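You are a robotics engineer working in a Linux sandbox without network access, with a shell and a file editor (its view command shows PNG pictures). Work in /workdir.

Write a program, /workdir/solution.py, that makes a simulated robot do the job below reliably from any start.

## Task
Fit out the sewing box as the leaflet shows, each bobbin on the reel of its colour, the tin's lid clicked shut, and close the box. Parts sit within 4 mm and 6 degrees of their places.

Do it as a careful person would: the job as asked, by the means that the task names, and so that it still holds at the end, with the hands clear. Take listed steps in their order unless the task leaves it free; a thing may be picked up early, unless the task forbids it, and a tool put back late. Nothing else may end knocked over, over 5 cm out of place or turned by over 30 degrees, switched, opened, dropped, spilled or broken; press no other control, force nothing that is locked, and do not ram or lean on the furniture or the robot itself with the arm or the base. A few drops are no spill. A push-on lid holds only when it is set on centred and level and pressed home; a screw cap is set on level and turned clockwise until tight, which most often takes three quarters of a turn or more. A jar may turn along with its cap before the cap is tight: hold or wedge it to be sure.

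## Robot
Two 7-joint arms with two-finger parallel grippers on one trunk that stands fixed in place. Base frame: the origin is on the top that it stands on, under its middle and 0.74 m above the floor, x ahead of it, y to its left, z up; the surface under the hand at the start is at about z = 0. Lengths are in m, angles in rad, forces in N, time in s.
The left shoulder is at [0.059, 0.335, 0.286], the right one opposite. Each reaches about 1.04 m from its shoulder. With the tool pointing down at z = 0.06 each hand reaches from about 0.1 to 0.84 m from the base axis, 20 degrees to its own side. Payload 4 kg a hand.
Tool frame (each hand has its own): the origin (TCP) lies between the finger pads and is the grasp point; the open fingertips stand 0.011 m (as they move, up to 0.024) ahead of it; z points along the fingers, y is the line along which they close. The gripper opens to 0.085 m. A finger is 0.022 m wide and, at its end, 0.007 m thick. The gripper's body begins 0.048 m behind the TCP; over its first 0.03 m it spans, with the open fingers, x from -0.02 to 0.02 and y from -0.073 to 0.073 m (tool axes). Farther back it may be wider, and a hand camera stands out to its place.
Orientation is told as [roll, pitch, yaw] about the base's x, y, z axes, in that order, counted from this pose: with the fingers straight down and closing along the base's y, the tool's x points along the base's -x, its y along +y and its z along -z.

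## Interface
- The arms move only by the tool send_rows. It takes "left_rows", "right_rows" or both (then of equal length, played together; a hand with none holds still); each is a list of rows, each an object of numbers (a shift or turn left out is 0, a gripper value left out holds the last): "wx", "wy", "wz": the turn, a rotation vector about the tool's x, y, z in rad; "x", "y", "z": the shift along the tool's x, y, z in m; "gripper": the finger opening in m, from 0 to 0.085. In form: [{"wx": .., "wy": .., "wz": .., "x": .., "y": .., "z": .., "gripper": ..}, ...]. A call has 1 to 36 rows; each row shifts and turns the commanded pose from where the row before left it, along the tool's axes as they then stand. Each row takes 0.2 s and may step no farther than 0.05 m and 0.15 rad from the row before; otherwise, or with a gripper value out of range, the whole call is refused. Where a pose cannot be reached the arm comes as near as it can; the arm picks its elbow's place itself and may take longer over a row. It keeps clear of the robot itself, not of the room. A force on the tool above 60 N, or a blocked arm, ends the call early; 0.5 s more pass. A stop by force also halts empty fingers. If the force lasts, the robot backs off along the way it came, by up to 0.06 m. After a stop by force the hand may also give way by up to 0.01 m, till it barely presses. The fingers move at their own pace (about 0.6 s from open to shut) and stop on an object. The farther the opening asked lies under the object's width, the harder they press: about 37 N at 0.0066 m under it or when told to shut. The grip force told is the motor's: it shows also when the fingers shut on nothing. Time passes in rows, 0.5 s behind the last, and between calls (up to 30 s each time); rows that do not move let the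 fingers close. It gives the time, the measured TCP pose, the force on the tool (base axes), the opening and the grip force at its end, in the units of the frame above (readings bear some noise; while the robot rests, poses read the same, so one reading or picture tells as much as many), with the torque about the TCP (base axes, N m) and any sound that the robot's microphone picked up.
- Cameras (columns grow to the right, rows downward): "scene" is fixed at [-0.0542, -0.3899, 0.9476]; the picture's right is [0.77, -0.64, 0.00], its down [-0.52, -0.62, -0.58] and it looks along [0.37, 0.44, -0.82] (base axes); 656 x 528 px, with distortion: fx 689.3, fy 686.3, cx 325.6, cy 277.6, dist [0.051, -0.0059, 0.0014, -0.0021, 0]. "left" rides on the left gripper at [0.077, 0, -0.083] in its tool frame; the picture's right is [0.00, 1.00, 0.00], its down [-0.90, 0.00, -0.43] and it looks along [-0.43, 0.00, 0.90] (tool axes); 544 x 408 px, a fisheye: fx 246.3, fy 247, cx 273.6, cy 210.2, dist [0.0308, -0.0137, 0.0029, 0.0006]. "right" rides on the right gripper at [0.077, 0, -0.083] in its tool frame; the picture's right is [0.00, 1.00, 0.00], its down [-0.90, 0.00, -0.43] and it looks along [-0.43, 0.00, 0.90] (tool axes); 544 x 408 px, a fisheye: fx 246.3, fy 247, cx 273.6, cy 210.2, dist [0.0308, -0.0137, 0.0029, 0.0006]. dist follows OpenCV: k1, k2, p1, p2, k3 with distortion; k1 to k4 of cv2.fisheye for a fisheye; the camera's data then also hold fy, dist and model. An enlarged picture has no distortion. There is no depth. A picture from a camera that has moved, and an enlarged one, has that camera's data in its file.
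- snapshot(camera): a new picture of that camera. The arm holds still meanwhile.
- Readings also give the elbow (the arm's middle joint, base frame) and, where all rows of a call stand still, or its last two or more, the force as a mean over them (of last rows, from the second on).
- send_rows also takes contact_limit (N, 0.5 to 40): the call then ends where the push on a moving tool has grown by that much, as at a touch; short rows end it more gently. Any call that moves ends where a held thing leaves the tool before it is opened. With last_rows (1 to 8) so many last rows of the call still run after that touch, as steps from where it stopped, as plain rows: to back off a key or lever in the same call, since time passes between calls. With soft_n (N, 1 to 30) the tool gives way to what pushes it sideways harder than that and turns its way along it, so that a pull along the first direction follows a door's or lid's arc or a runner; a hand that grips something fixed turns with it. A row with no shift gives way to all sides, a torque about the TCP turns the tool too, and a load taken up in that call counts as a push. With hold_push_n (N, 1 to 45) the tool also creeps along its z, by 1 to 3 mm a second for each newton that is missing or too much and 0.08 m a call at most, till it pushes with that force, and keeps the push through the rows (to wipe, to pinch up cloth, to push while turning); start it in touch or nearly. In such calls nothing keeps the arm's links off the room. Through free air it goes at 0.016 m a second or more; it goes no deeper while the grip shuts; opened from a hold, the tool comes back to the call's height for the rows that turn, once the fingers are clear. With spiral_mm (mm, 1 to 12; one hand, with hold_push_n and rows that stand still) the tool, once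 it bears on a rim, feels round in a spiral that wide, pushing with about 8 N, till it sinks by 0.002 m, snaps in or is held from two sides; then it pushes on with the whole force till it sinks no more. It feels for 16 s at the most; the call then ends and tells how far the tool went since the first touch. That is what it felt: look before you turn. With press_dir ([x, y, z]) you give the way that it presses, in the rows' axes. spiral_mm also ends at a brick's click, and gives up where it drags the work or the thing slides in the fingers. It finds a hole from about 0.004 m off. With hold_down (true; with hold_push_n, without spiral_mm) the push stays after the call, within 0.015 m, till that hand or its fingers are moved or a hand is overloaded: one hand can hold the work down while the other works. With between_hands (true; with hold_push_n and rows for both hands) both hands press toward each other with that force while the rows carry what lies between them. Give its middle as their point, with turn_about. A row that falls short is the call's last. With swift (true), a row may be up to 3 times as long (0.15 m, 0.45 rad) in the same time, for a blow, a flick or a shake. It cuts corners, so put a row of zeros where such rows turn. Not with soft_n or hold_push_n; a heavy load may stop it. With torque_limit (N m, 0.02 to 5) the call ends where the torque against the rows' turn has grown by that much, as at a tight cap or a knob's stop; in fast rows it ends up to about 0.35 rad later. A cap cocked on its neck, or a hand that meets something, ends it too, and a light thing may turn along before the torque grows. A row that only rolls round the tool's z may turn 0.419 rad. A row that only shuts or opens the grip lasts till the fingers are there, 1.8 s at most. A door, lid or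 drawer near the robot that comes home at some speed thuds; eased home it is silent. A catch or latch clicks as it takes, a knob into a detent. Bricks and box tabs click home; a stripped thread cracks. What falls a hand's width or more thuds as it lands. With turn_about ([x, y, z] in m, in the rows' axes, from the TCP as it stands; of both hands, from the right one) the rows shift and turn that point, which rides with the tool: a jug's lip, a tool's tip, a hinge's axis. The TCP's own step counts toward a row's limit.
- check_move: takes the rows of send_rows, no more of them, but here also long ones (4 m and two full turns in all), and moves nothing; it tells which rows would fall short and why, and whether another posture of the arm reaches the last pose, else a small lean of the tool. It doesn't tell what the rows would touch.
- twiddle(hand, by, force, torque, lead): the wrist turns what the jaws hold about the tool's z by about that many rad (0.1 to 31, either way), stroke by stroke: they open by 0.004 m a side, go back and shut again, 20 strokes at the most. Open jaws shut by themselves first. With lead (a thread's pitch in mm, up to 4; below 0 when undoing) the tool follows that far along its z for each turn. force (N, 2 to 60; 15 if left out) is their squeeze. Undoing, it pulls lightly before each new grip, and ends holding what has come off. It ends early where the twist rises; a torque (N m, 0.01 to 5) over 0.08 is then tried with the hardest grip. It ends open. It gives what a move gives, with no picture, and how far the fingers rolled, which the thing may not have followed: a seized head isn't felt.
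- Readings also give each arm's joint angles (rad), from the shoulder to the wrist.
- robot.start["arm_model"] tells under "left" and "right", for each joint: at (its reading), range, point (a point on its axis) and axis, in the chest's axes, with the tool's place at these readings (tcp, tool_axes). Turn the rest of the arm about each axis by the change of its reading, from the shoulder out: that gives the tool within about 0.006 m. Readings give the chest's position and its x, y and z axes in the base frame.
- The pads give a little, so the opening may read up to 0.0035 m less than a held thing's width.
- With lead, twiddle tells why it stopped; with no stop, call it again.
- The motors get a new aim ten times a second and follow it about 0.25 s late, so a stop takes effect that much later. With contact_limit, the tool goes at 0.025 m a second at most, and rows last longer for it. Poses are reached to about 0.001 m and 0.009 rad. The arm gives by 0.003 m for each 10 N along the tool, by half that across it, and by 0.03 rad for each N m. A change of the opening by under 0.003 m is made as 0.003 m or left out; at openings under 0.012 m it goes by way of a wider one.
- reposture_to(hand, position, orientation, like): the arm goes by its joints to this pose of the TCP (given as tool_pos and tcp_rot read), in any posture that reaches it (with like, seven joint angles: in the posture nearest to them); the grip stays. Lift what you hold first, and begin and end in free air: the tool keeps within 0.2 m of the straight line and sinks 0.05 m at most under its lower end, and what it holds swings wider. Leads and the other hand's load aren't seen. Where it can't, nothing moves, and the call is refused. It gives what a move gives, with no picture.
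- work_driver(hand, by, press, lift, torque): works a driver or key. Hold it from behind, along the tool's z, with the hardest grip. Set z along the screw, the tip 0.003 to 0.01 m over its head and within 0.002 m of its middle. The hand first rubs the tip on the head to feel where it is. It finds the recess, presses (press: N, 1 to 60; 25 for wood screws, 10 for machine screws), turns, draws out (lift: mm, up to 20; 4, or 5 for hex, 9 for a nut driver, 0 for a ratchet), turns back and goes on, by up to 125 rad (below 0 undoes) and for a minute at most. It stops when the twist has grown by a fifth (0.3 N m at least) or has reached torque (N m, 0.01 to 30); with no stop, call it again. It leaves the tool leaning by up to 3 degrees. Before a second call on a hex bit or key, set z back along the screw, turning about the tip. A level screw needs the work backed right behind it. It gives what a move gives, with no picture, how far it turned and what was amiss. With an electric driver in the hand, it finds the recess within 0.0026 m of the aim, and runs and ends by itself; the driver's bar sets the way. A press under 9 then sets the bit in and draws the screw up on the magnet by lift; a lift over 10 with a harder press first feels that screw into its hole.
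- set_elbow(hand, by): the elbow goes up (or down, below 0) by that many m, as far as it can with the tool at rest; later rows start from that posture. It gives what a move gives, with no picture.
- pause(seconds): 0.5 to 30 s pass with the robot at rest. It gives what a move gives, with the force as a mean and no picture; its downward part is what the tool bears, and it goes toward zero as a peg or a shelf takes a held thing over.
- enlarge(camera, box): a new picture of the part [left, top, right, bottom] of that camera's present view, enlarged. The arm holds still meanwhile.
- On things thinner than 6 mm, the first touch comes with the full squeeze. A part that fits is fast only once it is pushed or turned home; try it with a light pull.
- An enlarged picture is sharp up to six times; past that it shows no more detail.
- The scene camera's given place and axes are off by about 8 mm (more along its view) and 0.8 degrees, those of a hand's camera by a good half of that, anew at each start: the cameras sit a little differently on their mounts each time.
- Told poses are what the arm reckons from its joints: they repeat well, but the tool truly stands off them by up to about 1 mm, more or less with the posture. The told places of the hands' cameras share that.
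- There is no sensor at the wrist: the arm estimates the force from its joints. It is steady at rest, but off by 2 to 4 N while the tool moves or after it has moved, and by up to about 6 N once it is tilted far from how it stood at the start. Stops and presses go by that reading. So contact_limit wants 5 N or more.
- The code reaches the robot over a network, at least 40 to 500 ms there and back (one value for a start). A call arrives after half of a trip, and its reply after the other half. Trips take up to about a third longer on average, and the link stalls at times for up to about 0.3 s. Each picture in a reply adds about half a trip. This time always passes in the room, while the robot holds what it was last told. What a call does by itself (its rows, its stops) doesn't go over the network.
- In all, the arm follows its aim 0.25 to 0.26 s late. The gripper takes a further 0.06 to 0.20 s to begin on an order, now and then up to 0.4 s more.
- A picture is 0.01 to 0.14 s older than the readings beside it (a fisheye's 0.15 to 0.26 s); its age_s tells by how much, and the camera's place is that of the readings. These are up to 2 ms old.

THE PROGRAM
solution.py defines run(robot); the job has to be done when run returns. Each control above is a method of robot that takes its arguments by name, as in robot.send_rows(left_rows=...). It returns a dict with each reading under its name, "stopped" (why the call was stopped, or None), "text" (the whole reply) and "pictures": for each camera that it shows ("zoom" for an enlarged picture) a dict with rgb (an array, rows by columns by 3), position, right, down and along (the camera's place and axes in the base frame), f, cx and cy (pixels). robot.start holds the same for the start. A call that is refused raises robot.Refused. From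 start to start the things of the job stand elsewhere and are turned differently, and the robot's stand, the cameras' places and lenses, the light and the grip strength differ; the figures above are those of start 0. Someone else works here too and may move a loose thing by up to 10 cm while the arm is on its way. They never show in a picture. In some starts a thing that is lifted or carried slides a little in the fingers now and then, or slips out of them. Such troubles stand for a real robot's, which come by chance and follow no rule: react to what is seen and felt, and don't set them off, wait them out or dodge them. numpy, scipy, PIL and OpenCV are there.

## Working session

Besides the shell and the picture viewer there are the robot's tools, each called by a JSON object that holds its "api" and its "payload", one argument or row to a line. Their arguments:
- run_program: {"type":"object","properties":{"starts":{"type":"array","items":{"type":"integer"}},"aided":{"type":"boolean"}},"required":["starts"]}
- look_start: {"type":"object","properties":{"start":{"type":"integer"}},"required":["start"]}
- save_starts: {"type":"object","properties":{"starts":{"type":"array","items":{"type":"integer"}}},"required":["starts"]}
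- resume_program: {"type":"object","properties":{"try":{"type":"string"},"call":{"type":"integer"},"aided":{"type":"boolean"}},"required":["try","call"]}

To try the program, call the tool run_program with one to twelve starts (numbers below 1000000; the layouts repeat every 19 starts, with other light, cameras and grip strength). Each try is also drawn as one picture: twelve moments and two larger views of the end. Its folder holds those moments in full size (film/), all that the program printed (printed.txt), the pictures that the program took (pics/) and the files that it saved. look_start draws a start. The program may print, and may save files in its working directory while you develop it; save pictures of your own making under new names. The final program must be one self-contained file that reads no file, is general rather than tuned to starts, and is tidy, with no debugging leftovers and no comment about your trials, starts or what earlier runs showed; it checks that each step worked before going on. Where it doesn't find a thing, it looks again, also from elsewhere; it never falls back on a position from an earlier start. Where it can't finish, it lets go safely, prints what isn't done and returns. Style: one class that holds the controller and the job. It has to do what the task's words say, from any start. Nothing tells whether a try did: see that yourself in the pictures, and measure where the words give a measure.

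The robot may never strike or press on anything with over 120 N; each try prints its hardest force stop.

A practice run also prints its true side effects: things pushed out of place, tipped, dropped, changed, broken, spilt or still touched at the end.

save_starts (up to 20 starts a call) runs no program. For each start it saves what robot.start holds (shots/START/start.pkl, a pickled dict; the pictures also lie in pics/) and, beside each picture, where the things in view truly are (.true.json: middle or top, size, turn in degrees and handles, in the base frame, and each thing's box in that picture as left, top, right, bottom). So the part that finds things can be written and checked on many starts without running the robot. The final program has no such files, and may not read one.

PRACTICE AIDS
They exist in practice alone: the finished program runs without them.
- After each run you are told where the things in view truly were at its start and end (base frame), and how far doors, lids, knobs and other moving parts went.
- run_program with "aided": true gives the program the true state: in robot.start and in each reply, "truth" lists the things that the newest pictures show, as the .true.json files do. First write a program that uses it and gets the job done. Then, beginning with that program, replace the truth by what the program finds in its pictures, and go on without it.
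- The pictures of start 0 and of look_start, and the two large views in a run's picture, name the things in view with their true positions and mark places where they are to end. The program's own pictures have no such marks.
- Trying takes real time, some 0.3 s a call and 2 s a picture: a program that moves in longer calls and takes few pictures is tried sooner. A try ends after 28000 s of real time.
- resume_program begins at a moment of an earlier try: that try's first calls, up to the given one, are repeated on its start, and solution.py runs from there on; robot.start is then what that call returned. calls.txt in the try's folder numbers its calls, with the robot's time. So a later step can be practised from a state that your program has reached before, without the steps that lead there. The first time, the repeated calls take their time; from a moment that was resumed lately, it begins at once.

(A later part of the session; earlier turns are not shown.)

```bash
cd /workdir && wc -l parts/*.py && cat parts/0_head.py
```

```text
  220 parts/0_head.py
   54 parts/1_shapes.py
   67 parts/2_things.py
  147 parts/3_see.py
  231 parts/4_find.py
   94 parts/5_move.py
  145 parts/6_plan.py
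  218 parts/7_job.py
 1176 total
"""Fits out the sewing box as its leaflet shows and closes it.

The hand cameras are calibrated on the box, every part is found by fitting its
known outline to pictures, and each is carried to its place and checked there.
Tables are in millimetres; all else is in metres and radians.
"""
from itertools import combinations, product
from types import SimpleNamespace as Record

import cv2
import numpy as np
from numpy.linalg import inv, norm
from scipy import ndimage
from scipy.spatial import cKDTree
from scipy.spatial.transform import Rotation

MM = 0.001
SIDE = {"left": 1, "right": -1}
DOWN = np.diag([-1.0, 1.0, -1.0, 1.0])
ROW = ("x", "y", "z", "wx", "wy", "wz")
UP = np.array([0, 0, 1.0, 0, 0, 0])
STILL = {"x": 0.0}
ROUGH = np.array([0.0008] * 3 + [0.006] * 3)  # how closely an arm meets its aim
HIGH = 0.35
HOVER = 0.08  # how far a hand stands back from a thing to look at it
SPARE, RELEASE = 0.012, 0.008  # how much wider than a thing the fingers open to take it and to leave it
PARK = {"left": (0.35, 0.52, HIGH, 0, 0, 1.2), "right": (0.30, -0.55, HIGH, 0, 0, -1.3)}
STATIONS = {  # x, y and yaw of the tool, from where the hand's camera overlooks the table
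    "left": ((0.45, 0.50, 0.8), (0.33, 0.56, 2.2), (0.28, 0.25, 3.3), (0.42, 0.35, 1.57), (0.45, 0.22, 0.1),
             (0.25, 0.10, 0.0)),
    "right": ((0.48, -0.20, -0.1), (0.48, 0.10, 0.0), (0.40, 0.15, -1.57), (0.27, 0.08, -3.0), (0.25, -0.22, -3.3),
              (0.48, -0.10, -1.7), (0.25, -0.08, 0.0))}


def frame(x=0.0, y=0.0, z=0.0, roll=0.0, pitch=0.0, yaw=0.0):
    """The rigid motion with this shift and these turns about x, y and z."""
    motion = np.eye(4)
    (cr, cp, cy), (sr, sp, sy) = np.cos([roll, pitch, yaw]), np.sin([roll, pitch, yaw])
    motion[:3] = [[cy * cp, cy * sp * sr - sy * cr, cy * sp * cr + sy * sr, x],
                  [sy * cp, sy * sp * sr + cy * cr, sy * sp * cr - cy * sr, y],
                  [-sp, cp * sr, cp * cr, z]]
    return motion


def moved(motion, points):
    return points @ motion[:3, :3].T + motion[:3, 3]


def heading(motion):
    return np.arctan2(motion[1, 0], motion[0, 0])


def tool_at(pose):
    """The tool's frame for a pose of a hand."""
    return frame(*pose) @ DOWN


def pose_of(tool, near):
    """The pose of a hand that has this tool frame, with the yaw that is nearest to near."""
    roll, pitch, yaw = Rotation.from_matrix((tool @ DOWN)[:3, :3]).as_euler("xyz")
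    return np.array([*tool[:3, 3], roll, pitch, near + (yaw - near + np.pi) % (2 * np.pi) - np.pi])


def backed(pose, length):
    """The pose after drawing back along the fingers."""
    return pose - length * np.r_[tool_at(pose)[:3, 2], 0, 0, 0]


def steps(way, length, angle):
    """The poses of a way, filled in so that no step is longer or turns more than this."""
    poses = [np.array(way[0], float)]
    for goal in way[1:]:
        change = goal - poses[-1]
        count = int(max(norm(change[:3]) / length, abs(change[3:]).sum() / angle)) + 1
        poses += list(np.linspace(poses[-1], goal, count + 1)[1:])
    return poses


def arm(hand, tool):
    """The wrist's bearing and distance from the shoulder, and its bend when the elbow is up."""
    x, y, z = tool[:3, 3] - 0.3095 * tool[:3, 2] - [0.06, SIDE[hand] * 0.33, 0.286]
    bearing, span = np.arctan2(y, x), norm([x, y, z])
    dip = np.arccos(np.clip((span ** 2 + 0.3143 ** 2 - 0.4208 ** 2) / (2 * 0.3143 * span), -1, 1)) - np.arcsin(z / span)
    return bearing, span, np.arccos(frame(pitch=dip, yaw=bearing)[:3, 0] @ tool[:3, 2])


def middle_yaw(hand, tool):
    """The yaw at which the arm's last joint stands in the middle of its range."""
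    return arm(hand, tool)[0] + SIDE[hand] * np.pi


def strain(hand, pose):
    """How near a pose is to the arm's limits: 0 where it is easy, over 1 where it is out of reach."""
    bearing, span, bend = arm(hand, tool_at(pose))
    mast = np.array([-0.07, -SIDE[hand] * 0.33])
    along = np.array([np.cos(bearing), np.sin(bearing)])
    apart = norm(mast - along * np.clip(mast @ along, 0, span))
    return max(0, (0.32 - span) / 0.068, (span - 0.64) / 0.08, (bend - 1.7) / 0.3, (0.17 - apart) / 0.07,
               (abs(pose[5] - bearing - SIDE[hand] * np.pi) - 2.2) / 0.8)


def line(start, end, step=5.0):
    """Points along a straight edge, each followed by its direction."""
    start, end = np.array(start, float), np.array(end, float)
    length = norm(end - start)
    count = max(2, round(length / step))
    along = (np.arange(count)[:, None] + 0.5) / count
    return np.hstack([(start + along * (end - start)) * MM, np.tile((end - start) / length, (count, 1))])


def loop(corners, step=5.0):
    return np.vstack([line(a, b, step) for a, b in zip(corners, corners[1:] + corners[:1])])


def rectangle(half_x, half_y, z, step=5.0):
    return loop([(-half_x, -half_y, z), (half_x, -half_y, z), (half_x, half_y, z), (-half_x, half_y, z)], step)


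def circle(radius, z, x=0.0, y=0.0):
    turn = np.linspace(0, 2 * np.pi, int(16 + 1.5 * radius), endpoint=False)
    cos, sin = np.cos(turn), np.sin(turn)
    return np.stack([(x + radius * cos) * MM, (y + radius * sin) * MM, z * MM + 0 * turn, -sin, cos, 0 * turn], 1)


def block(x0, x1, y0, y1, z0, z1):
    """A solid: middle, half sizes, and a radius that rounds it to an upright cylinder."""
    return [(x0 + x1) / 2, (y0 + y1) / 2, (z0 + z1) / 2, abs(x1 - x0) / 2, abs(y1 - y0) / 2, abs(z1 - z0) / 2, 1e4]


def drum(radius, z0, z1, x=0.0, y=0.0):
    return [x, y, (z0 + z1) / 2, radius, radius, (z1 - z0) / 2, radius]


def walls(half_x, half_y, thickness, z0, z1):
    """Four blocks around an open rectangle."""
    out_x, out_y = half_x + thickness, half_y + thickness
    return [solid for s in (-1, 1) for solid in (block(s * half_x, s * out_x, -out_y, out_y, z0, z1),
                                                 block(-out_x, out_x, s * half_y, s * out_y, z0, z1))]


def shape(solids, edges=(), flanks=()):
    """Flanks are the sides (x, y, r0, z0, r1, z1) of upright cones, whose outline depends on the eye."""
    solids = np.array(solids, float) * MM
    return Record(solids=solids, surface=surface(solids), edges=np.vstack([np.zeros((0, 6)), *edges]), flanks=flanks)


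def turned(profile, rings):
    """A round shape from its profile (radius, height) and the circles that show on it."""
    steps = [(a, b) for a, b in zip(profile, profile[1:]) if b[1] > a[1]]
    return shape([drum(min(a[0], b[0]), a[1], b[1]) for a, b in steps], [circle(*ring) for ring in rings],
                 [(0, 0, *a, *b) for a, b in steps])


def hidden(solids, points, eye):
    """Which points the solids hide from the eye."""
    start = points[:, None] - solids[:, :3]
    way = (eye - points)[:, None] + 1e-9
    half = solids[:, 3:6] - [0.15 * MM, 0.15 * MM, 0.02 * MM]
    a, b = (-half - start) / way, (half - start) / way
    speed = (way[..., :2] ** 2).sum(2)
    middle = -(start[..., :2] * way[..., :2]).sum(2) / speed
    chord = middle ** 2 - ((start[..., :2] ** 2).sum(2) - (solids[:, 6] - 0.15 * MM) ** 2) / speed
    chord = np.sqrt(np.maximum(chord, 0))
    enter = np.maximum(np.maximum(np.minimum(a, b).max(2), middle - chord), 0)
    leave = np.minimum(np.minimum(np.maximum(a, b).min(2), middle + chord), 1)
    return (leave > enter + 1e-4).any(1)


def distance(solids, points):
    """How far each point is from the nearest solid; below zero inside."""
    offset = points[:, None] - solids[:, :3]
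    beyond = np.abs(offset) - solids[:, 3:6]
    flat = np.maximum(norm(np.maximum(beyond[..., :2], 0), axis=2) + np.minimum(beyond[..., :2].max(2), 0),
                      norm(offset[..., :2], axis=2) - solids[:, 6])
    up = beyond[..., 2]
    return (np.hypot(np.maximum(flat, 0), np.maximum(up, 0)) + np.minimum(np.maximum(flat, up), 0)).min(1)


def outline(form, eye):
    """The shape's edges together with the outlines of its flanks as seen from the eye."""
    edges = [form.edges]
    for x, y, r0, z0, r1, z1 in form.flanks:
        ex, ey, ez = eye / MM - [x, y, 0]
        lean = (r0 + (r1 - r0) / (z1 - z0) * (ez - z0)) / np.hypot(ex, ey)
        for side in (-1, 1) if abs(lean) < 0.9 and z1 - z0 > 2 else ():
            turn = np.arctan2(ey, ex) + side * np.arccos(lean)
            cos, sin = np.cos(turn), np.sin(turn)
            edges.append(line((x + r0 * cos, y + r0 * sin, z0), (x + r1 * cos, y + r1 * sin, z1), 3.0))
    return np.vstack(edges)


def surface(solids):
    """Points that cover the solids' top faces, and the sides of tall ones."""
    points = []
    for x, y, z, half_x, half_y, half_z, radius in solids:
        u, v = (a.ravel() for a in np.meshgrid(*(np.linspace(-h, h, int(h / 0.003) + 2) for h in (half_x, half_y))))
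        scale = np.minimum(1, radius / (np.hypot(u, v) + 1e-9))
        rim = (abs(u) == half_x) | (abs(v) == half_y)
        for depth in np.arange(0, 2 * half_z, 0.015):
            points.append(np.stack([x + u * scale, y + v * scale, z + half_z - depth + 0 * u], 1)[rim | (depth == 0)])
    return np.vstack(points)


def gripper(opening):
    """The solids of fingers, body, wrist and camera in the tool's frame; the camera comes last."""
    half, tip = opening / 2 / MM, fingertip(opening) / MM
    fingers = [solid for s in (-1, 1) for solid in (
        block(-11, 11, s * half, s * (half + 7.5), tip - 37.5, tip),
        block(-11, 11, s * half, s * (half + 15), tip - 37.5, tip - 24),
        block(-19, 19, s * max(half - 8, 0), s * (half + 30), -48, tip - 34),
        block(-19, 19, s * 20, s * max(half + 30, 56), -48, -30))]
    return MM * np.array(fingers + [block(-20, 20, -73, 73, -80, -48), drum(46, -360, -78),
                                    block(40, 80, -47, 47, -180, -130), block(40, 104, -16, 16, -122, -74)])


def fingertip(opening):
    """How far the fingertips stand ahead of the tool's point."""
    return np.sqrt(0.0575 ** 2 - (opening / 2 - 0.005) ** 2) - 0.0332
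```

```bash
cd /workdir && cat parts/1_shapes.py parts/2_things.py
```

```text
PEGS = (90, 45, 0, -45, -90)
GUIDES = ([block(8 + s * 2.9, 8 + s * 8, t * 114.2, t * 120, 8, 32) for s in (-1, 1) for t in (-1, 1)]
          + [block(-80, -74.2, t * 40 + s * 2.9, t * 40 + s * 8, 8, 32) for s in (-1, 1) for t in (-1, 1)])
BOX = shape(
    [block(-91, 91, -131, 131, 0, 8.3), *walls(80, 120, 11, 0, 22), *walls(80, 120, 5.2, 0, 32),
     *walls(80, 120, 2.2, 0, 36), *GUIDES, drum(13.5, 8, 18, -20), drum(6, 8, 20, -56)],
    [rectangle(*size, 8) for size in ((91, 131, 1.7), (91, 131, 22), (85.2, 125.2, 22), (85.2, 125.2, 32),
                                      (82.2, 122.2, 36), (80, 120, 36), (80, 120, 8.3))]
    + [circle(13.5, 20, -20), circle(9.3, 18, -20), circle(3.4, 23, -56)],
    [(-20, 0, 13.5, 8.3, 13.5, 20), (-56, 0, 6, 8.3, 6, 19)])
LID = shape(
    [block(-91, 91, -131, 131, 0, 63), block(-78, 78, -119, 119, 63, 67), block(-8, 8, -50, 50, 87, 100.5)],
    [rectangle(91, 131, 0), rectangle(91, 131, 63), rectangle(78, 119, 67), rectangle(8, 50.5, 100.5, 3)]
    + [line((x, y, 0), (x, y, 63)) for x in (-91, 91) for y in (-131, 131)])
LONG_DIVIDER = shape(
    [block(-2.5, 2.5, -119.5, 119.5, 0, 20), block(-2.5, 2.5, -37, 37, 0, 40),
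     block(-2.5, 2.5, 43, 119.5, 0, 40), block(-2.5, 2.5, -119.5, -43, 0, 40)],
    [loop([(x, y, z) for y, z in ((-119.5, 0), (-119.5, 40), (-43, 40), (-43, 20), (-37, 20), (-37, 40), (37, 40),
                                  (37, 20), (43, 20), (43, 40), (119.5, 40), (119.5, 0))], 4) for x in (-2.5, 2.5)]
    + [line((-2, y, z), (2, y, z), 1) for y, z in product((-119.5, -43, -37, 37, 43, 119.5), (40,))])
SHORT_DIVIDER = shape(
    [block(-2.5, 2.5, -49, 49, 21, 40), block(-2.5, 2.5, -49, 35.3, 0, 40), block(-2.5, 2.5, 41.1, 49, 0, 40)],
    [loop([(x, y, z) for y, z in ((-49, 0), (-49, 40), (49, 40), (49, 0), (41.1, 0), (41.1, 21), (35.3, 21),
                                  (35.3, 0))], 3) for x in (-2.5, 2.5)]
    + [line((-2, y, z), (2, y, z), 1) for y, z in product((-49, 49), (0, 40))])
NOTCH = shape(SHORT_DIVIDER.solids / MM, [line((x, y, 0), (x, y, 21), 1) for x in (-2.5, 2.5) for y in (35.3, 41.1)])
RAIL = shape(
    [block(-28, 28, -118.5, 118.5, 0, 6.4), *(drum(2.75, 6, 67.5, 0, y) for y in PEGS)],
    [rectangle(28, 118.5, 0), rectangle(28, 118.5, 6.4)],
    [(0, y, *flank) for y in PEGS for flank in ((2.75, 6.4, 2.75, 63.5), (2.75, 63.5, 1.5, 67.7))])
REEL = turned([(12.9, 0), (12.9, 3.1), (12.1, 3.1), (12.1, 40.7), (12.9, 40.7), (12.9, 43.8)],
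              [(12.9, 0), (12.1, 3.1), (12.9, 40.7), (12.9, 43.8), (10.7, 43.8), (5.45, 43.8)])
BOBBIN = turned([(10.2, 0), (10.2, 1.2), (9.5, 1.2), (9.5, 10.4), (10.2, 10.4), (10.2, 11.4)],
                [(10.2, 0), (9.5, 1.2), (10.2, 11.4), (3.15, 11.4)])
NEEDLE_CASE = turned([(8.9, 0), (8.9, 51.5), (7, 55.3), (2.5, 57.5)], [(8.9, 0), (8.9, 37), (8.9, 41)])
THIMBLE = turned([(9.6, 0), (9.6, 2), (8.9, 4), (7.9, 17.5), (5.4, 21.4)], [(9.6, 0), (5.4, 21.4)])
CUSHION = turned([(23.8, 0), (23.8, 12), (23, 12), (23, 22), (20, 29), (14, 34), (6, 37)], [(23.8, 0), (23.8, 12)])
TIN = turned([(23.5, 0), (23.5, 21), (21.5, 21), (21.5, 27)], [(23.5, 0), (23.5, 21), (21.5, 27)])
TIN_LID = turned([(24.7, 0), (24.7, 12)], [(24.7, 0), (24.3, 12), (19.1, 12)])


TRUNK = shape([drum(52, 0, 55), block(-50, 50, -38, 38, 50, 85), block(-110, 75, -27, 27, 85, 104),
               block(-80, 15, -16, 16, 100, 900), drum(47, 0, 700, 60, 330), drum(47, 0, 700, 60, -330)])

# Colours against the bare table: log ratios of brightness, red to green and green to blue.
THREADS = {  # the thread, a reel's label, a bobbin's flange
    "red": ((-1.2, 0.9, -0.03), (-0.7, 0.76, 0.1), (0.05, 0.01, -0.09)),
    "yellow": ((-0.85, 0.18, 1.0), (-0.25, 0.15, 0.72), (0.05, -0.015, -0.015)),
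    "green": ((-1.3, -0.49, 0.36), (-0.7, -0.33, 0.36), (0.05, -0.08, -0.065)),
    "blue": ((-1.3, -0.21, -0.5), (-0.55, -0.13, -0.45), (0.05, -0.06, -0.11)),
    "purple": ((-1.05, 0.31, -0.62), (-0.5, 0.27, -0.4), (0.05, -0.04, -0.125))}
FELT, GINGHAM, WALNUT, BEECH = (-0.15, -0.1, 0.01), (-0.22, -0.05, -0.09), (-0.75, 0.26, 0.19), (-0.33, 0.16, 0.22)


def part(name, form, base, place, entry, width, tips, shifts=(0,), rest=0, symmetric=True, plan=None, top=None,
         side=None):
    """A thing of the job.

    place (x, y, z, turn) is where it belongs on its base, which it first meets entry above that.
    It is gripped at this width, with the fingertips at one of the heights tips and one of the shifts along it.
    rest is its height over the table while it waits.
    A flat thing is found by its plan (colour, half sizes, height), a round one by its top and its side (colour,
    radius, height).
    """
    return Record(name=name, shape=form, base=base, place=frame(*np.array(place[:3]) * MM, yaw=place[3]),
                  entry=entry * MM, width=width * MM, tips=np.array(tips) * MM, shifts=np.array(shifts) * MM,
                  rest=rest * MM, symmetric=symmetric, plan=plan, top=top, side=side, pose=None, done=False)


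def leaflet():
    """The box and its parts, in the leaflet's order. The box's x points to its rear, its y to its left."""
    box = part("box", BOX, None, (0, 0, 0, 0), 0, 0, (), symmetric=False, plan=(FELT, 78, 118, 12))
    rail = part("peg rail", RAIL, box, (48.5, 0, 8.3, 0), 40, 5.5, (36,), plan=(WALNUT, 28, 118, 6))
    tin = part("button tin", TIN, box, (-36.7, -81, 8.3, 0), 40, 47, (5, 9, 14),
               top=((-0.75, -0.5, -0.055), 2, 25), side=((-0.95, -0.54, -0.03), 23.5, 10))
    pegs = list(zip(THREADS.items(), PEGS))
    return box, [
        part("long divider", LONG_DIVIDER, box, (8, 0, 8.3, 0), 28, 5, (20,), (0, -20, 20), rest=6,
             plan=(BEECH, 2.5, 119, 44)),
        *(part(f"{side} short divider", SHORT_DIVIDER, box, (-30.2, y, 8.3, -np.pi / 2), 40, 5, (20,), (0, -20, 20),
               rest=6, symmetric=False, plan=(BEECH, 2.5, 49, 44)) for side, y in (("left", 40), ("right", -40))),
        rail,
        *(part(f"{name} reel", REEL, rail, (0, y, 6.4, 0), 62, 25.8, (18, 28),
               top=(label, 8, 43.8), side=(thread, 12.1, 22)) for (name, (thread, label, _)), y in pegs),
        *(part(f"{name} bobbin", BOBBIN, rail, (0, y, 50.2, 0), 18, 20.4, (2.5,), top=(flange, 6.5, 11.4),
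               side=(0.45 * np.array(thread) - (0.3, 0, 0.03), 9.5, 5)) for (name, (thread, _, flange)), y in pegs),
        part("needle case", NEEDLE_CASE, box, (-20, 0, 8.3, 0), 12, 17.8, (24, 34),
             top=((-0.8, 0.26, 0.19), 3, 56), side=((-1.05, 0.2, 0.13), 8.9, 20)),
        part("thimble", THIMBLE, box, (-56, 0, 8.3, 0), 15, 18, (3.5, 8, 11),
             top=((0, 0.015, 0.03), 3, 21.4), side=((-0.3, 0.045, 0.065), 8.5, 10)),
        part("pincushion", CUSHION, box, (-36.7, 81, 8.3, 0), 40, 47.6, (4, 9, 14),
             top=((-0.32, 0.63, -0.28), 9, 35), side=((-0.8, 0.25, 0.25), 23.8, 6)),
        tin,
        part("tin lid", TIN_LID, tin, (0, 0, 21, 0), 8, 49.4, (2.5,),
             top=((0.05, 0.035, 0.095), 10, 12), side=((-0.33, 0.035, 0.09), 24.7, 6)),
        part("box lid", LID, box, (0, 0, 22, 0), 16, 16, (78,), plan=(GINGHAM, 78, 119, 67))]


class SewingBox:
    """Runs the robot and does the job. A pose of a hand is x, y, z, roll, pitch and yaw, as the robot tells it."""

    def __init__(self, robot):
        self.robot, self.state = robot, robot.start
        self.box, self.parts = leaflet()
        self.mount, self.lens = {}, {}
        if 'left' in robot.start.get('pictures', {}):  #dbg
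            for hand in SIDE:
                picture = robot.start["pictures"][hand]
                self.mount[hand] = inv(self.tool(hand)) @ self.told(picture)
                self.lens[hand] = Record(f=picture["f"], centre=np.array([picture["cx"], picture["cy"]]),
                                         size=np.array(picture["rgb"].shape[1::-1]))
        self.correction = {hand: np.eye(4) for hand in SIDE}
        self.white, self.gauge, self.mistaken = {}, [], []
        self.sheets = self.clutter = np.zeros((0, 3))
        self.wall = 0.70
        self.aimed = {hand: self.pose(hand) for hand in SIDE}
        self.held = None

    def known(self, but=None):
        return [thing for thing in (self.box, *self.parts) if thing.pose is not None and thing is not but]
```

```bash
cd /workdir && cat parts/3_see.py parts/4_find.py
```

```text
    # Pictures

    @staticmethod
    def told(picture):
        """The camera's pose as the robot tells it."""
        pose = frame(*picture["position"])
        pose[:3, :3] = Rotation.from_matrix(np.stack([picture[k] for k in ("right", "down", "along")], 1)).as_matrix()
        return pose

    def make_view(self, hand, picture):
        told = self.told(picture)
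        return Record(hand=hand, told=told, f=picture["f"], centre=np.array([picture["cx"], picture["cy"]]),
                      image=cv2.GaussianBlur(picture["rgb"].astype(np.float32) / 255, (0, 0), 0.8),
                      tool=told @ inv(self.mount[hand]), opening=self.opening(hand))

    def enlarge(self, hand, box):
        return self.make_view(hand, self.robot.enlarge(camera=hand, box=[int(v) for v in box])["pictures"]["zoom"])

    def look(self, hand, points, margin=0.008):
        """An enlarged picture of as much of these points as the hand's camera sees."""
        lens = self.lens[hand]
        points = moved(inv(self.tool(hand) @ self.mount[hand] @ self.correction[hand]), points)
        off_axis = norm(points[:, :2], axis=1, keepdims=True) + 1e-9
        pixels = lens.f * points[:, :2] / off_axis * np.arctan2(off_axis, points[:, 2:]) + lens.centre
        first, last = np.array([60, 4]), lens.size - [60, 40]
        spare = lens.f * margin / norm(points, axis=1).min()
        low, high = np.clip(pixels.min(0) - spare, first, last), np.clip(pixels.max(0) + spare, first, last)
        half = np.clip((high - low).max(), 150, (last - first).min()) // 2
        middle = np.clip((low + high) // 2, first + half, last - half)
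        return self.enlarge(hand, [*(middle - half), *(middle + half)])

    def look_at(self, hand, thing):
        return self.look(hand, moved(thing.pose, thing.shape.surface))

    def camera(self, view):
        return view.told @ self.correction[view.hand]

    @staticmethod
    def project(view, points):
        """Pixels of points given in the camera's frame, and which of them lie in the picture."""
        pixels = view.f * points[..., :2] / np.maximum(points[..., 2:], 0.01) + view.centre
        height, width = view.image.shape[:2]
        inside = (points[..., 2] > 0.02) & (pixels > 3).all(-1) & (pixels < [width - 4, height - 4]).all(-1)
        return pixels, inside

    def visible_edges(self, view, form, pose, others=()):
        """The edge points of a shape that neither it, the fingers nor the other things hide."""
        camera = self.camera(view)
        eye = camera[:3, 3]
        edges = outline(form, moved(inv(pose), eye))
        edges = edges[self.project(view, moved(inv(camera) @ pose, edges[:, :3]))[1]]
        fingers = gripper(view.opening)[:-1]
        for solids, place in [(form.solids, pose), (fingers, view.tool), *((o.shape.solids, o.pose) for o in others)]:
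            edges = edges[~hidden(solids, moved(inv(place) @ pose, edges[:, :3]), moved(inv(place), eye))]
        return edges

    @staticmethod
    def edge_peaks(view, pixels, normals, reach):
        """Offsets and weights of the colour edges along each normal; a change of hue counts most."""
        steps = np.arange(-reach - 2, reach + 2.01, 0.5)
        samples = (pixels[:, None] + normals[:, None] * steps[:, None]).astype(np.float32)
        along = (normals[:, None, ::-1] * [-1, 1]).astype(np.float32)
        profile = sum(cv2.remap(view.image, samples + k * along, None, cv2.INTER_CUBIC,
                                borderMode=cv2.BORDER_REPLICATE) for k in (-2, 0, 2)) / 3
        slope = np.gradient(profile, 0.5, axis=1)
        colour = ndimage.gaussian_filter1d(profile, 8, axis=1) + 0.03
        level = norm(colour, axis=2)
        shade = (slope * colour).sum(2) / level
        strength = np.sqrt(shade ** 2 + 9 * np.maximum((slope ** 2).sum(2) - shade ** 2, 0)) / level
        before, here, after = strength[:, :-2], strength[:, 1:-1], strength[:, 2:]
        peak = (here > before) & (here >= after)
        shift = np.where(peak, 0.25 * (before - after) / np.minimum(before - 2 * here + after, -1e-9), 0)
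        return steps[1:-1] + shift, np.where(peak, here ** 2 / (here ** 2 + 0.03 ** 2), 0)

    def align(self, views, form, chain, spread, reaches, others=()):
        """Fits a shape's edges to pictures.

        chain(values, view) gives the shape's pose in that view's camera; the values are expected within
        spread of zero. Returns them and, for each view, the share of the edge points that found an edge.
        """
        spread = np.array(spread, float)
        values, support = np.zeros(len(spread)), np.zeros(len(views))
        for reach in reaches:
            rows = []
            for index, view in enumerate(views):
                local = chain(values * spread, view)
                edges = self.visible_edges(view, form, self.camera(view) @ local, others)
                if len(edges) < 8:
                    continue
                points = edges[:, :3]
                pixels = self.project(view, moved(local, points))[0]
                along = self.project(view, moved(local, points + 1e-5 * edges[:, 3:]))[0] - pixels
                normals = along[:, ::-1] * [1, -1] / (norm(along, axis=1, keepdims=True) + 1e-12)
                slopes = [((self.project(view, moved(chain((values + step) * spread, view), points))[0] - pixels)
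                           * normals).sum(1) / 1e-3 for step in 1e-3 * np.eye(len(spread))]
                rows.append((np.stack(slopes, 1), *self.edge_peaks(view, pixels, normals, reach),
                             np.full(len(points), index)))
            if not rows:
                break
            slopes, offsets, weights, owner = map(np.concatenate, zip(*rows))
            step = np.zeros(len(spread))
            for blur in np.geomspace(0.7 * reach, 0.9, 12):
                pull = weights * np.exp(-0.5 * ((offsets - (slopes @ step)[:, None]) / blur) ** 2)
                total = pull.sum(1)
                trust, target = total / (total + 0.1), (pull * offsets).sum(1) / (total + 1e-12)
                step = np.linalg.solve(slopes.T @ (slopes * trust[:, None]) + np.eye(len(spread)),
                                       slopes.T @ (trust * target) - values)
            values += step
            with np.errstate(invalid="ignore"):
                support = np.bincount(owner, pull.max(1), len(views)) / np.bincount(owner, minlength=len(views))
        return values * spread, support

    def fit(self, thing, views, spread, reach, axes=None):
        """Corrects the pose of a thing, which is off by less than reach; returns how well it shows.

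        spread tells how far it may shift along and turn about its own axes, or those given.
        """
        pose = thing.pose
        axes = pose if axes is None else axes
        scale = max(view.f / norm(self.camera(view)[:3, 3] - pose[:3, 3]) for view in views)
        others = [other for other in self.known(but=thing) if norm(other.pose[:2, 3] - pose[:2, 3]) < 0.25]
        local = inv(axes) @ pose
        values, support = self.align(views, thing.shape,
                                     lambda values, view: inv(self.camera(view)) @ axes @ frame(*values) @ local,
                                     spread, np.geomspace(np.clip(reach * scale, 4, 40), 3, 4), others)
        thing.pose = axes @ frame(*values) @ local
        self.dbg('fit', thing, views, others, np.round(values * 1000, 1), np.round(support, 2))  #dbg
        return np.nanmean(support) if np.isfinite(support).any() else 0.0

    def calibrate(self, hand):
        """Finds how the hand's camera sits on its mount from all its sets of pictures of the box."""
        views = [view for view in self.gauge if view.hand == hand]
        sets = sorted({view.set for view in views})

        def chain(values, view):
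            x, y, yaw = values[6:].reshape(-1, 3)[sets.index(view.set)]
            return inv(view.told @ first @ frame(*values[:6])) @ view.box @ frame(x, y, yaw=yaw)

        first = self.correction[hand]
        spread = [0.005] * 3 + [0.01] * 3 + [0.003, 0.003, 0.02] * len(sets)
        values, support = self.align(views, BOX, chain, spread, (14, 8, 4, 3, 2))
        self.correction[hand] = first @ frame(*values[:6])
        self.dbg('calibrate', hand, np.round(values * 1000, 1), np.round(support, 2))  #dbg
        if not np.nanmedian(support) > 0.5:
            raise RuntimeError(f"the {hand} camera's pictures of the box disagree")


    # Finding things

    def sample(self, view, layer, points):
        """Values of a picture's layer at points of the room; not a number outside the picture."""
        camera = inv(self.camera(view)).astype(np.float32)
        pixels, inside = self.project(view, moved(camera, points.reshape(-1, 3).astype(np.float32)))
        column, row = np.where(inside[:, None], pixels + 0.5, 0).astype(int).T
        values = layer[row, column]
        values[~inside] = np.nan
        return values.reshape(*points.shape[:-1], *layer.shape[2:])

    def add_layers(self, views):
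        """Gives each view its colours against the table's and the strength and direction of its edges."""
        table = self.grid(0.02, (0.1, 0.5), (-0.3, 0.3))
        for hand in {view.hand for view in views} - set(self.white):
            seen = [self.sample(view, view.image, table) for view in views if view.hand == hand]
            self.white[hand] = np.nanmedian(np.reshape(seen, (-1, 3)), 0)
        for view in views:
            view.tint = np.log((view.image + 0.02) / (self.white[view.hand] + 0.02)) @ np.float32(
                [[1 / 3, 1, 0], [1 / 3, -1, 1], [1 / 3, 0, -1]])
            smooth = cv2.GaussianBlur(view.tint, (0, 0), 0.8) * np.float32([1, 1.5, 1.5])
            down, across = np.gradient(smooth, axis=(0, 1))
            power = (across ** 2 + down ** 2).sum(2) + 0.025 ** 2
            view.slant = (((across + 1j * down) ** 2).sum(2) / power).astype(np.complex64)

    @staticmethod
    def grid(step, xs=(-0.1, 0.68), ys=(-0.5, 0.8)):
        x, y = np.meshgrid(np.arange(*xs, step), np.arange(*ys, step), indexing="ij")
        return np.stack([x, y, 0 * x], -1)

    @staticmethod
    def likeness(tint, colour):
        """How well these tints agree with a colour, which may show paler or deeper."""
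        hue = np.array(colour[1:])
        depth = np.clip(tint[..., 1:] @ hue / (hue @ hue), 0.7, 1.4)
        error = norm(tint[..., 1:] - depth[..., None] * hue, axis=-1) / (0.025 + 0.2 * norm(hue))
        return 1 / (1 + (error ** 2 + ((tint[..., 0] - colour[0]) / 0.5) ** 2) ** 2 / 4)

    @staticmethod
    def agreed(values, share):
        """The value that this share of the views stays under, of those that have one; zero if under two have."""
        count = np.isfinite(values).sum(0)
        rank = np.round(share * np.maximum(count - 1, 0)).astype(int)
        return np.where(count > 1, np.take_along_axis(np.sort(values, 0), rank[None], 0)[0], 0)

    def flat_candidates(self, thing, views, taken):
        """The likeliest poses of a flat thing by its coloured face, away from the things that are taken."""
        colour, half_x, half_y, z = thing.plan
        step = 1.5 if half_x < 10 else 3.0
        cells = self.grid(step * MM) + [0, 0, z * MM]
        tints = [cv2.GaussianBlur(view.tint, (0, 0), 0.7 if half_x < 10 else 5) for view in views]
        seen = self.agreed(np.array([self.sample(view, self.likeness(tint, colour), cells)
                                     for view, tint in zip(views, tints)]), 0.25)
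        for other in taken:
            near = norm(cells[..., :2] - other.pose[:2, 3], axis=2) < 0.17
            seen[near] *= distance(other.shape.solids, moved(inv(other.pose), cells[near]) * [1, 1, 0]) > 6 * MM
        reach = int((np.hypot(half_x, half_y) + 10) / step)
        x, y = np.mgrid[-reach:reach + 1, -reach:reach + 1] * step
        scores, yaws = np.zeros((2, *seen.shape))
        for yaw in np.arange(0, np.pi, 2 * step / half_y):
            out = np.maximum(abs(x * np.cos(yaw) + y * np.sin(yaw)) - half_x,
                             abs(y * np.cos(yaw) - x * np.sin(yaw)) - half_y)
            face, rim = out < 0, (out > 3) & (out < 9)
            score = cv2.filter2D(seen.astype(np.float32), -1, face / face.sum() - rim / rim.sum(),
                                 borderType=cv2.BORDER_CONSTANT)
            yaws[score > scores] = yaw
            scores = np.maximum(scores, score)
        found = []
        while scores.max() > 0.2 and len(found) < 4:
            cell = np.unravel_index(scores.argmax(), scores.shape)
            found.append(frame(*cells[cell][:2], thing.rest, yaw=yaws[cell]))
            scores[(abs(moved(inv(found[-1]), cells)[..., :2]) < MM * np.array([half_x + 8, half_y / 2])).all(2)] = 0
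        return found

    def round_scores(self, thing, views, cells):
        """How well a round thing, standing at each cell, agrees with the pictures."""
        form, (top, top_radius, top_z), (side, side_radius, side_z) = thing.shape, thing.top, thing.side
        eye = np.array([0.15, 0, 0.4])
        edges = outline(form, eye)
        edges = edges[~hidden(form.solids, edges[:, :3], eye)]
        edges = edges[::len(edges) // 50 + 1]
        patches = np.vstack([circle(top_radius, top_z)[::4, :3], [[side_radius * MM, 0, side_z * MM]]])
        points = np.vstack([edges[:, :3], patches])
        found, tops, sides = [], [], []
        for view in views:
            camera = self.camera(view)
            seen = self.project(view, moved(inv(camera), cells + [0, 0, top_z * MM]))[1]
            sight = camera[:3, 3] - cells[seen]
            facing = np.exp(1j * np.arctan2(sight[:, 1], sight[:, 0]))[:, None]
            flat = facing * (points[:, 0] + 1j * points[:, 1])
            spots = cells[seen, None] + np.stack([flat.real, flat.imag, points[:, 2] + 0 * flat.real], -1)
            flat = facing * (edges[:, 3] + 1j * edges[:, 4])
            ahead = spots[:, :len(edges)] + 1e-4 * np.stack([flat.real, flat.imag, edges[:, 5] + 0 * flat.real], -1)
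            along = (self.project(view, moved(inv(camera), ahead))[0]
                     - self.project(view, moved(inv(camera), spots[:, :len(edges)]))[0]) @ [1, -1j]
            support, tint = np.full(len(cells), np.nan), np.full((len(cells), len(patches), 3), np.nan)
            support[seen] = -(self.sample(view, view.slant, spots[:, :len(edges)])
                              * along ** 2 / (abs(along) ** 2 + 1e-12)).real.mean(1)
            tint[seen] = self.sample(view, view.tint, spots[:, len(edges):])
            tint[np.flatnonzero(seen)[norm(sight[:, :2], axis=1) < 0.4 * sight[:, 2]], -1] = np.nan
            found.append(support)
            tops.append(self.likeness(tint[:, :-1], top).mean(1))
            sides.append(self.likeness(tint[:, -1], side))
        colours = self.agreed(np.array(tops), 0.5) * (0.2 + 0.8 * self.agreed(np.array(sides), 0.7))
        return self.agreed(np.array(found), 0.5) * np.sqrt(colours)

    def find_flat(self, thing, views, taken):
        fits = [(0.5, None)]
        for start in self.flat_candidates(thing, views, taken):
            showing = [view for view in views if len(self.visible_edges(view, thing.shape, start)) > 60]
            for turn in () if len(showing) < 2 else (0,) if thing.symmetric else (0, np.pi):
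                thing.pose = start @ frame(yaw=turn)
                fits.append((self.fit(thing, showing, (0.003, 0.003, 0, 0, 0, 0.03), 0.006), thing.pose))
            if max(support for support, _ in fits) > 0.62:
                break
        thing.pose = max(fits, key=lambda fit: fit[0])[1]
        self.dbg('flat', thing.name, np.round([f[0] for f in fits[1:]], 2), thing.pose is not None and (np.round(thing.pose[:2, 3], 4), round(np.degrees(heading(thing.pose)) - 90, 1)))  #dbg

    def find_round(self, things, views):
        """Gives each round thing the place on the table where it shows best, the plainest first."""
        cells = self.grid(2.5 * MM, (-0.04, 0.68)).reshape(-1, 3)
        busy = [self.sample(view, cv2.GaussianBlur(abs(view.slant) ** 2, (0, 0), 6), cells + [0, 0, 0.01])
                for view in views]
        cells = cells[self.agreed(np.array(busy), 0.25) > 0.06]
        cells = cells[cKDTree(np.vstack([self.sheets, TRUNK.surface[TRUNK.surface[:, 2] < 0.05]])[:, :2])
                      .query(cells[:, :2], distance_upper_bound=0.02)[0] > 0.012]
        for other in self.known():
            cells = cells[distance(other.shape.solids, moved(inv(other.pose), cells + [0, 0, 0.004])) > 8 * MM]
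        scores = np.zeros((len(things), len(cells)))
        for index, thing in enumerate(things):
            colour, radius, z = thing.top
            tints = np.array([self.sample(view, view.tint, cells + [radius * MM, 0, z * MM]) for view in views])
            likely = self.agreed(self.likeness(tints, colour), 0.6) > 0.3
            scores[index, likely] = self.round_scores(thing, views, cells[likely])
            for name, spot in self.mistaken:
                scores[index] *= name != thing.name or norm(cells - spot, axis=1) > 0.012
        while scores.size and scores.max() > 0.12:
            index, cell = np.unravel_index(scores.argmax(), scores.shape)
            thing, score = things[index], scores[index, cell]
            thing.pose = frame(*cells[cell])
            self.fit(thing, views, (0.002, 0.002), 0.002)
            scores[:, norm(cells - cells[cell], axis=1) < thing.width / 2 + 0.012] = 0
            self.dbg('round', thing.name, round(score, 2), round(scores[index].max(), 2), np.round(thing.pose[:2, 3], 4))  #dbg
            scores[index] = 0

    def textured_points(self, views):
        """Points of the room that two pictures agree on."""
        finder, features, points = cv2.SIFT_create(contrastThreshold=0.03), [], [np.zeros((0, 3))]
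        for view in views:
            grey = view.image.mean(2)
            spots, codes = finder.detectAndCompute(np.clip(grey * 140 / np.median(grey), 0, 255).astype(np.uint8), None)
            if len(spots) > 2:
                camera = self.camera(view)
                rays = np.c_[(cv2.KeyPoint_convert(spots) - view.centre) / view.f, np.ones(len(spots))]
                rays = rays @ camera[:3, :3].T / norm(rays, axis=1, keepdims=True)
                features.append((camera[:3, 3], rays, codes / norm(codes, axis=1, keepdims=True)))
        for (eye, rays, codes), (other_eye, other_rays, other_codes) in combinations(features, 2):
            base, unlike = other_eye - eye, 1 - codes @ other_codes.T
            if 0.02 < norm(base) < 0.45:
                best = np.partition(unlike, 1, axis=1)
                sure = best[:, 0] < 0.6 * best[:, 1]
                first, second = rays[sure], other_rays[unlike.argmin(1)[sure]]
                across = np.cross(first, second)
                sine = norm(across, axis=1) + 1e-9
                depth = (np.cross(base, second) * across).sum(1) / sine ** 2
                meet = (abs(across @ base) < 1.5 * MM * sine) & (depth > 0.1) & (sine > 0.14)
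                points.append(eye + first[meet] * depth[meet, None])
        return np.vstack(points)

    def find_sheets(self, views):
        """Points that cover the leaning leaflets and the stands behind them."""
        points, found = self.textured_points(views), [np.zeros((0, 3))]
        points = points[(points[:, 2] > 0.02) & (points[:, 2] < 0.32)]
        for _ in range(3):
            best = (0, 0, 0, 0)
            for yaw, lean in product(np.arange(-1, 1, 0.02), np.arange(0.2, 0.8, 0.02)):
                depths = moved(inv(frame(pitch=lean, yaw=yaw)), points[points[:, 2] > 0.072])[:, 0]
                counts, bins = np.histogram(depths, 250, (-0.25, 1))
                best = max(best, (counts.max(), bins[counts.argmax()] + 0.0025, lean, yaw))
            count, depth, lean, yaw = best
            if count < 15:
                break
            plane = frame(pitch=lean, yaw=yaw) @ frame(depth)
            local = moved(inv(plane), points)
            along = np.sort(local[abs(local[:, 0]) < 0.005, 1])
            along = max(np.split(along, np.flatnonzero(np.diff(along) > 0.05) + 1), key=len)
            face = moved(plane, self.grid(0.01, (-0.5, 1), (along[0] - 0.02, along[-1] + 0.03))[..., [2, 1, 0]])
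            face = face[(face[:, 0, 2] > 0) & (face[:, 0, 2] < 0.29)]
            found += [face.reshape(-1, 3), face.reshape(-1, 3) * [1, 1, 0],
                      *(face[:, side] * [1, 1, share] for side in (0, -1) for share in np.arange(0.1, 1, 0.1))]
            points = points[(abs(local[:, 0]) > 0.03) | (abs(local[:, 1] - np.median(along)) > 0.35)]
            self.dbg('sheet', count, round(lean, 2), round(yaw, 2), np.round(face[0, [0, -1]], 3).tolist())  #dbg
        return np.vstack(found)

    def find_clutter(self, views):
        """Points of low things that are no part of the job: there no picture shows the bare table."""
        bare = [(self.likeness(view.tint, (-0.1, 0.005, 0.01)) > 0.05).astype(np.float32) for view in views]
        cells, found = self.grid(4 * MM, (-0.04, 0.68)).reshape(-1, 3), []
        for z in np.arange(0.006, 0.05, 0.008):
            seen = np.array([self.sample(view, 1 - layer, cells + [0, 0, z]) for view, layer in zip(views, bare)])
            cells = cells[(self.agreed(seen, 0.15) > 0.5) & (np.isfinite(seen).sum(0) > 3)]
            found.append(cells + [0, 0, z])
        points, covered = np.vstack(found), [(thing, moved(thing.pose, thing.shape.surface)) for thing in self.known()]
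        apart = cKDTree(np.vstack([cover for _, cover in covered])[:, :2]).query(points[:, :2])[0] > 0.018
        racks = [cover * [1, 1, 0] + [0, 0, 0.02] for thing, cover in covered if thing.rest and not thing.done]
        return np.vstack([points[apart], *racks])

    def study(self, views):
        """Finds the parts that aren't in the box yet and whatever else stands around."""
        loose = [thing for thing in self.parts if not thing.done]
        for thing in loose:
            thing.pose = None
        for thing in loose:
            if thing.plan:
                self.find_flat(thing, views, self.known())
        self.sheets = self.find_sheets(views)
        self.find_round([thing for thing in loose if thing.top], views)
        self.clutter = self.find_clutter(views)

    def find_box(self, views):
        self.find_flat(self.box, views, [])
        if self.box.pose is None:
            raise RuntimeError("the box is not to be seen")

    def add_gauge(self, views):
        """Adds pictures of the box, all taken while it stood in one place, to the cameras' calibration."""
        views = [view for view in views if len(self.visible_edges(view, BOX, self.box.pose)) > 150]
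        self.gauge += [Record(**vars(view), box=self.box.pose, set=len(self.gauge)) for view in views]
        for hand in {view.hand for view in views}:
            self.calibrate(hand)
```

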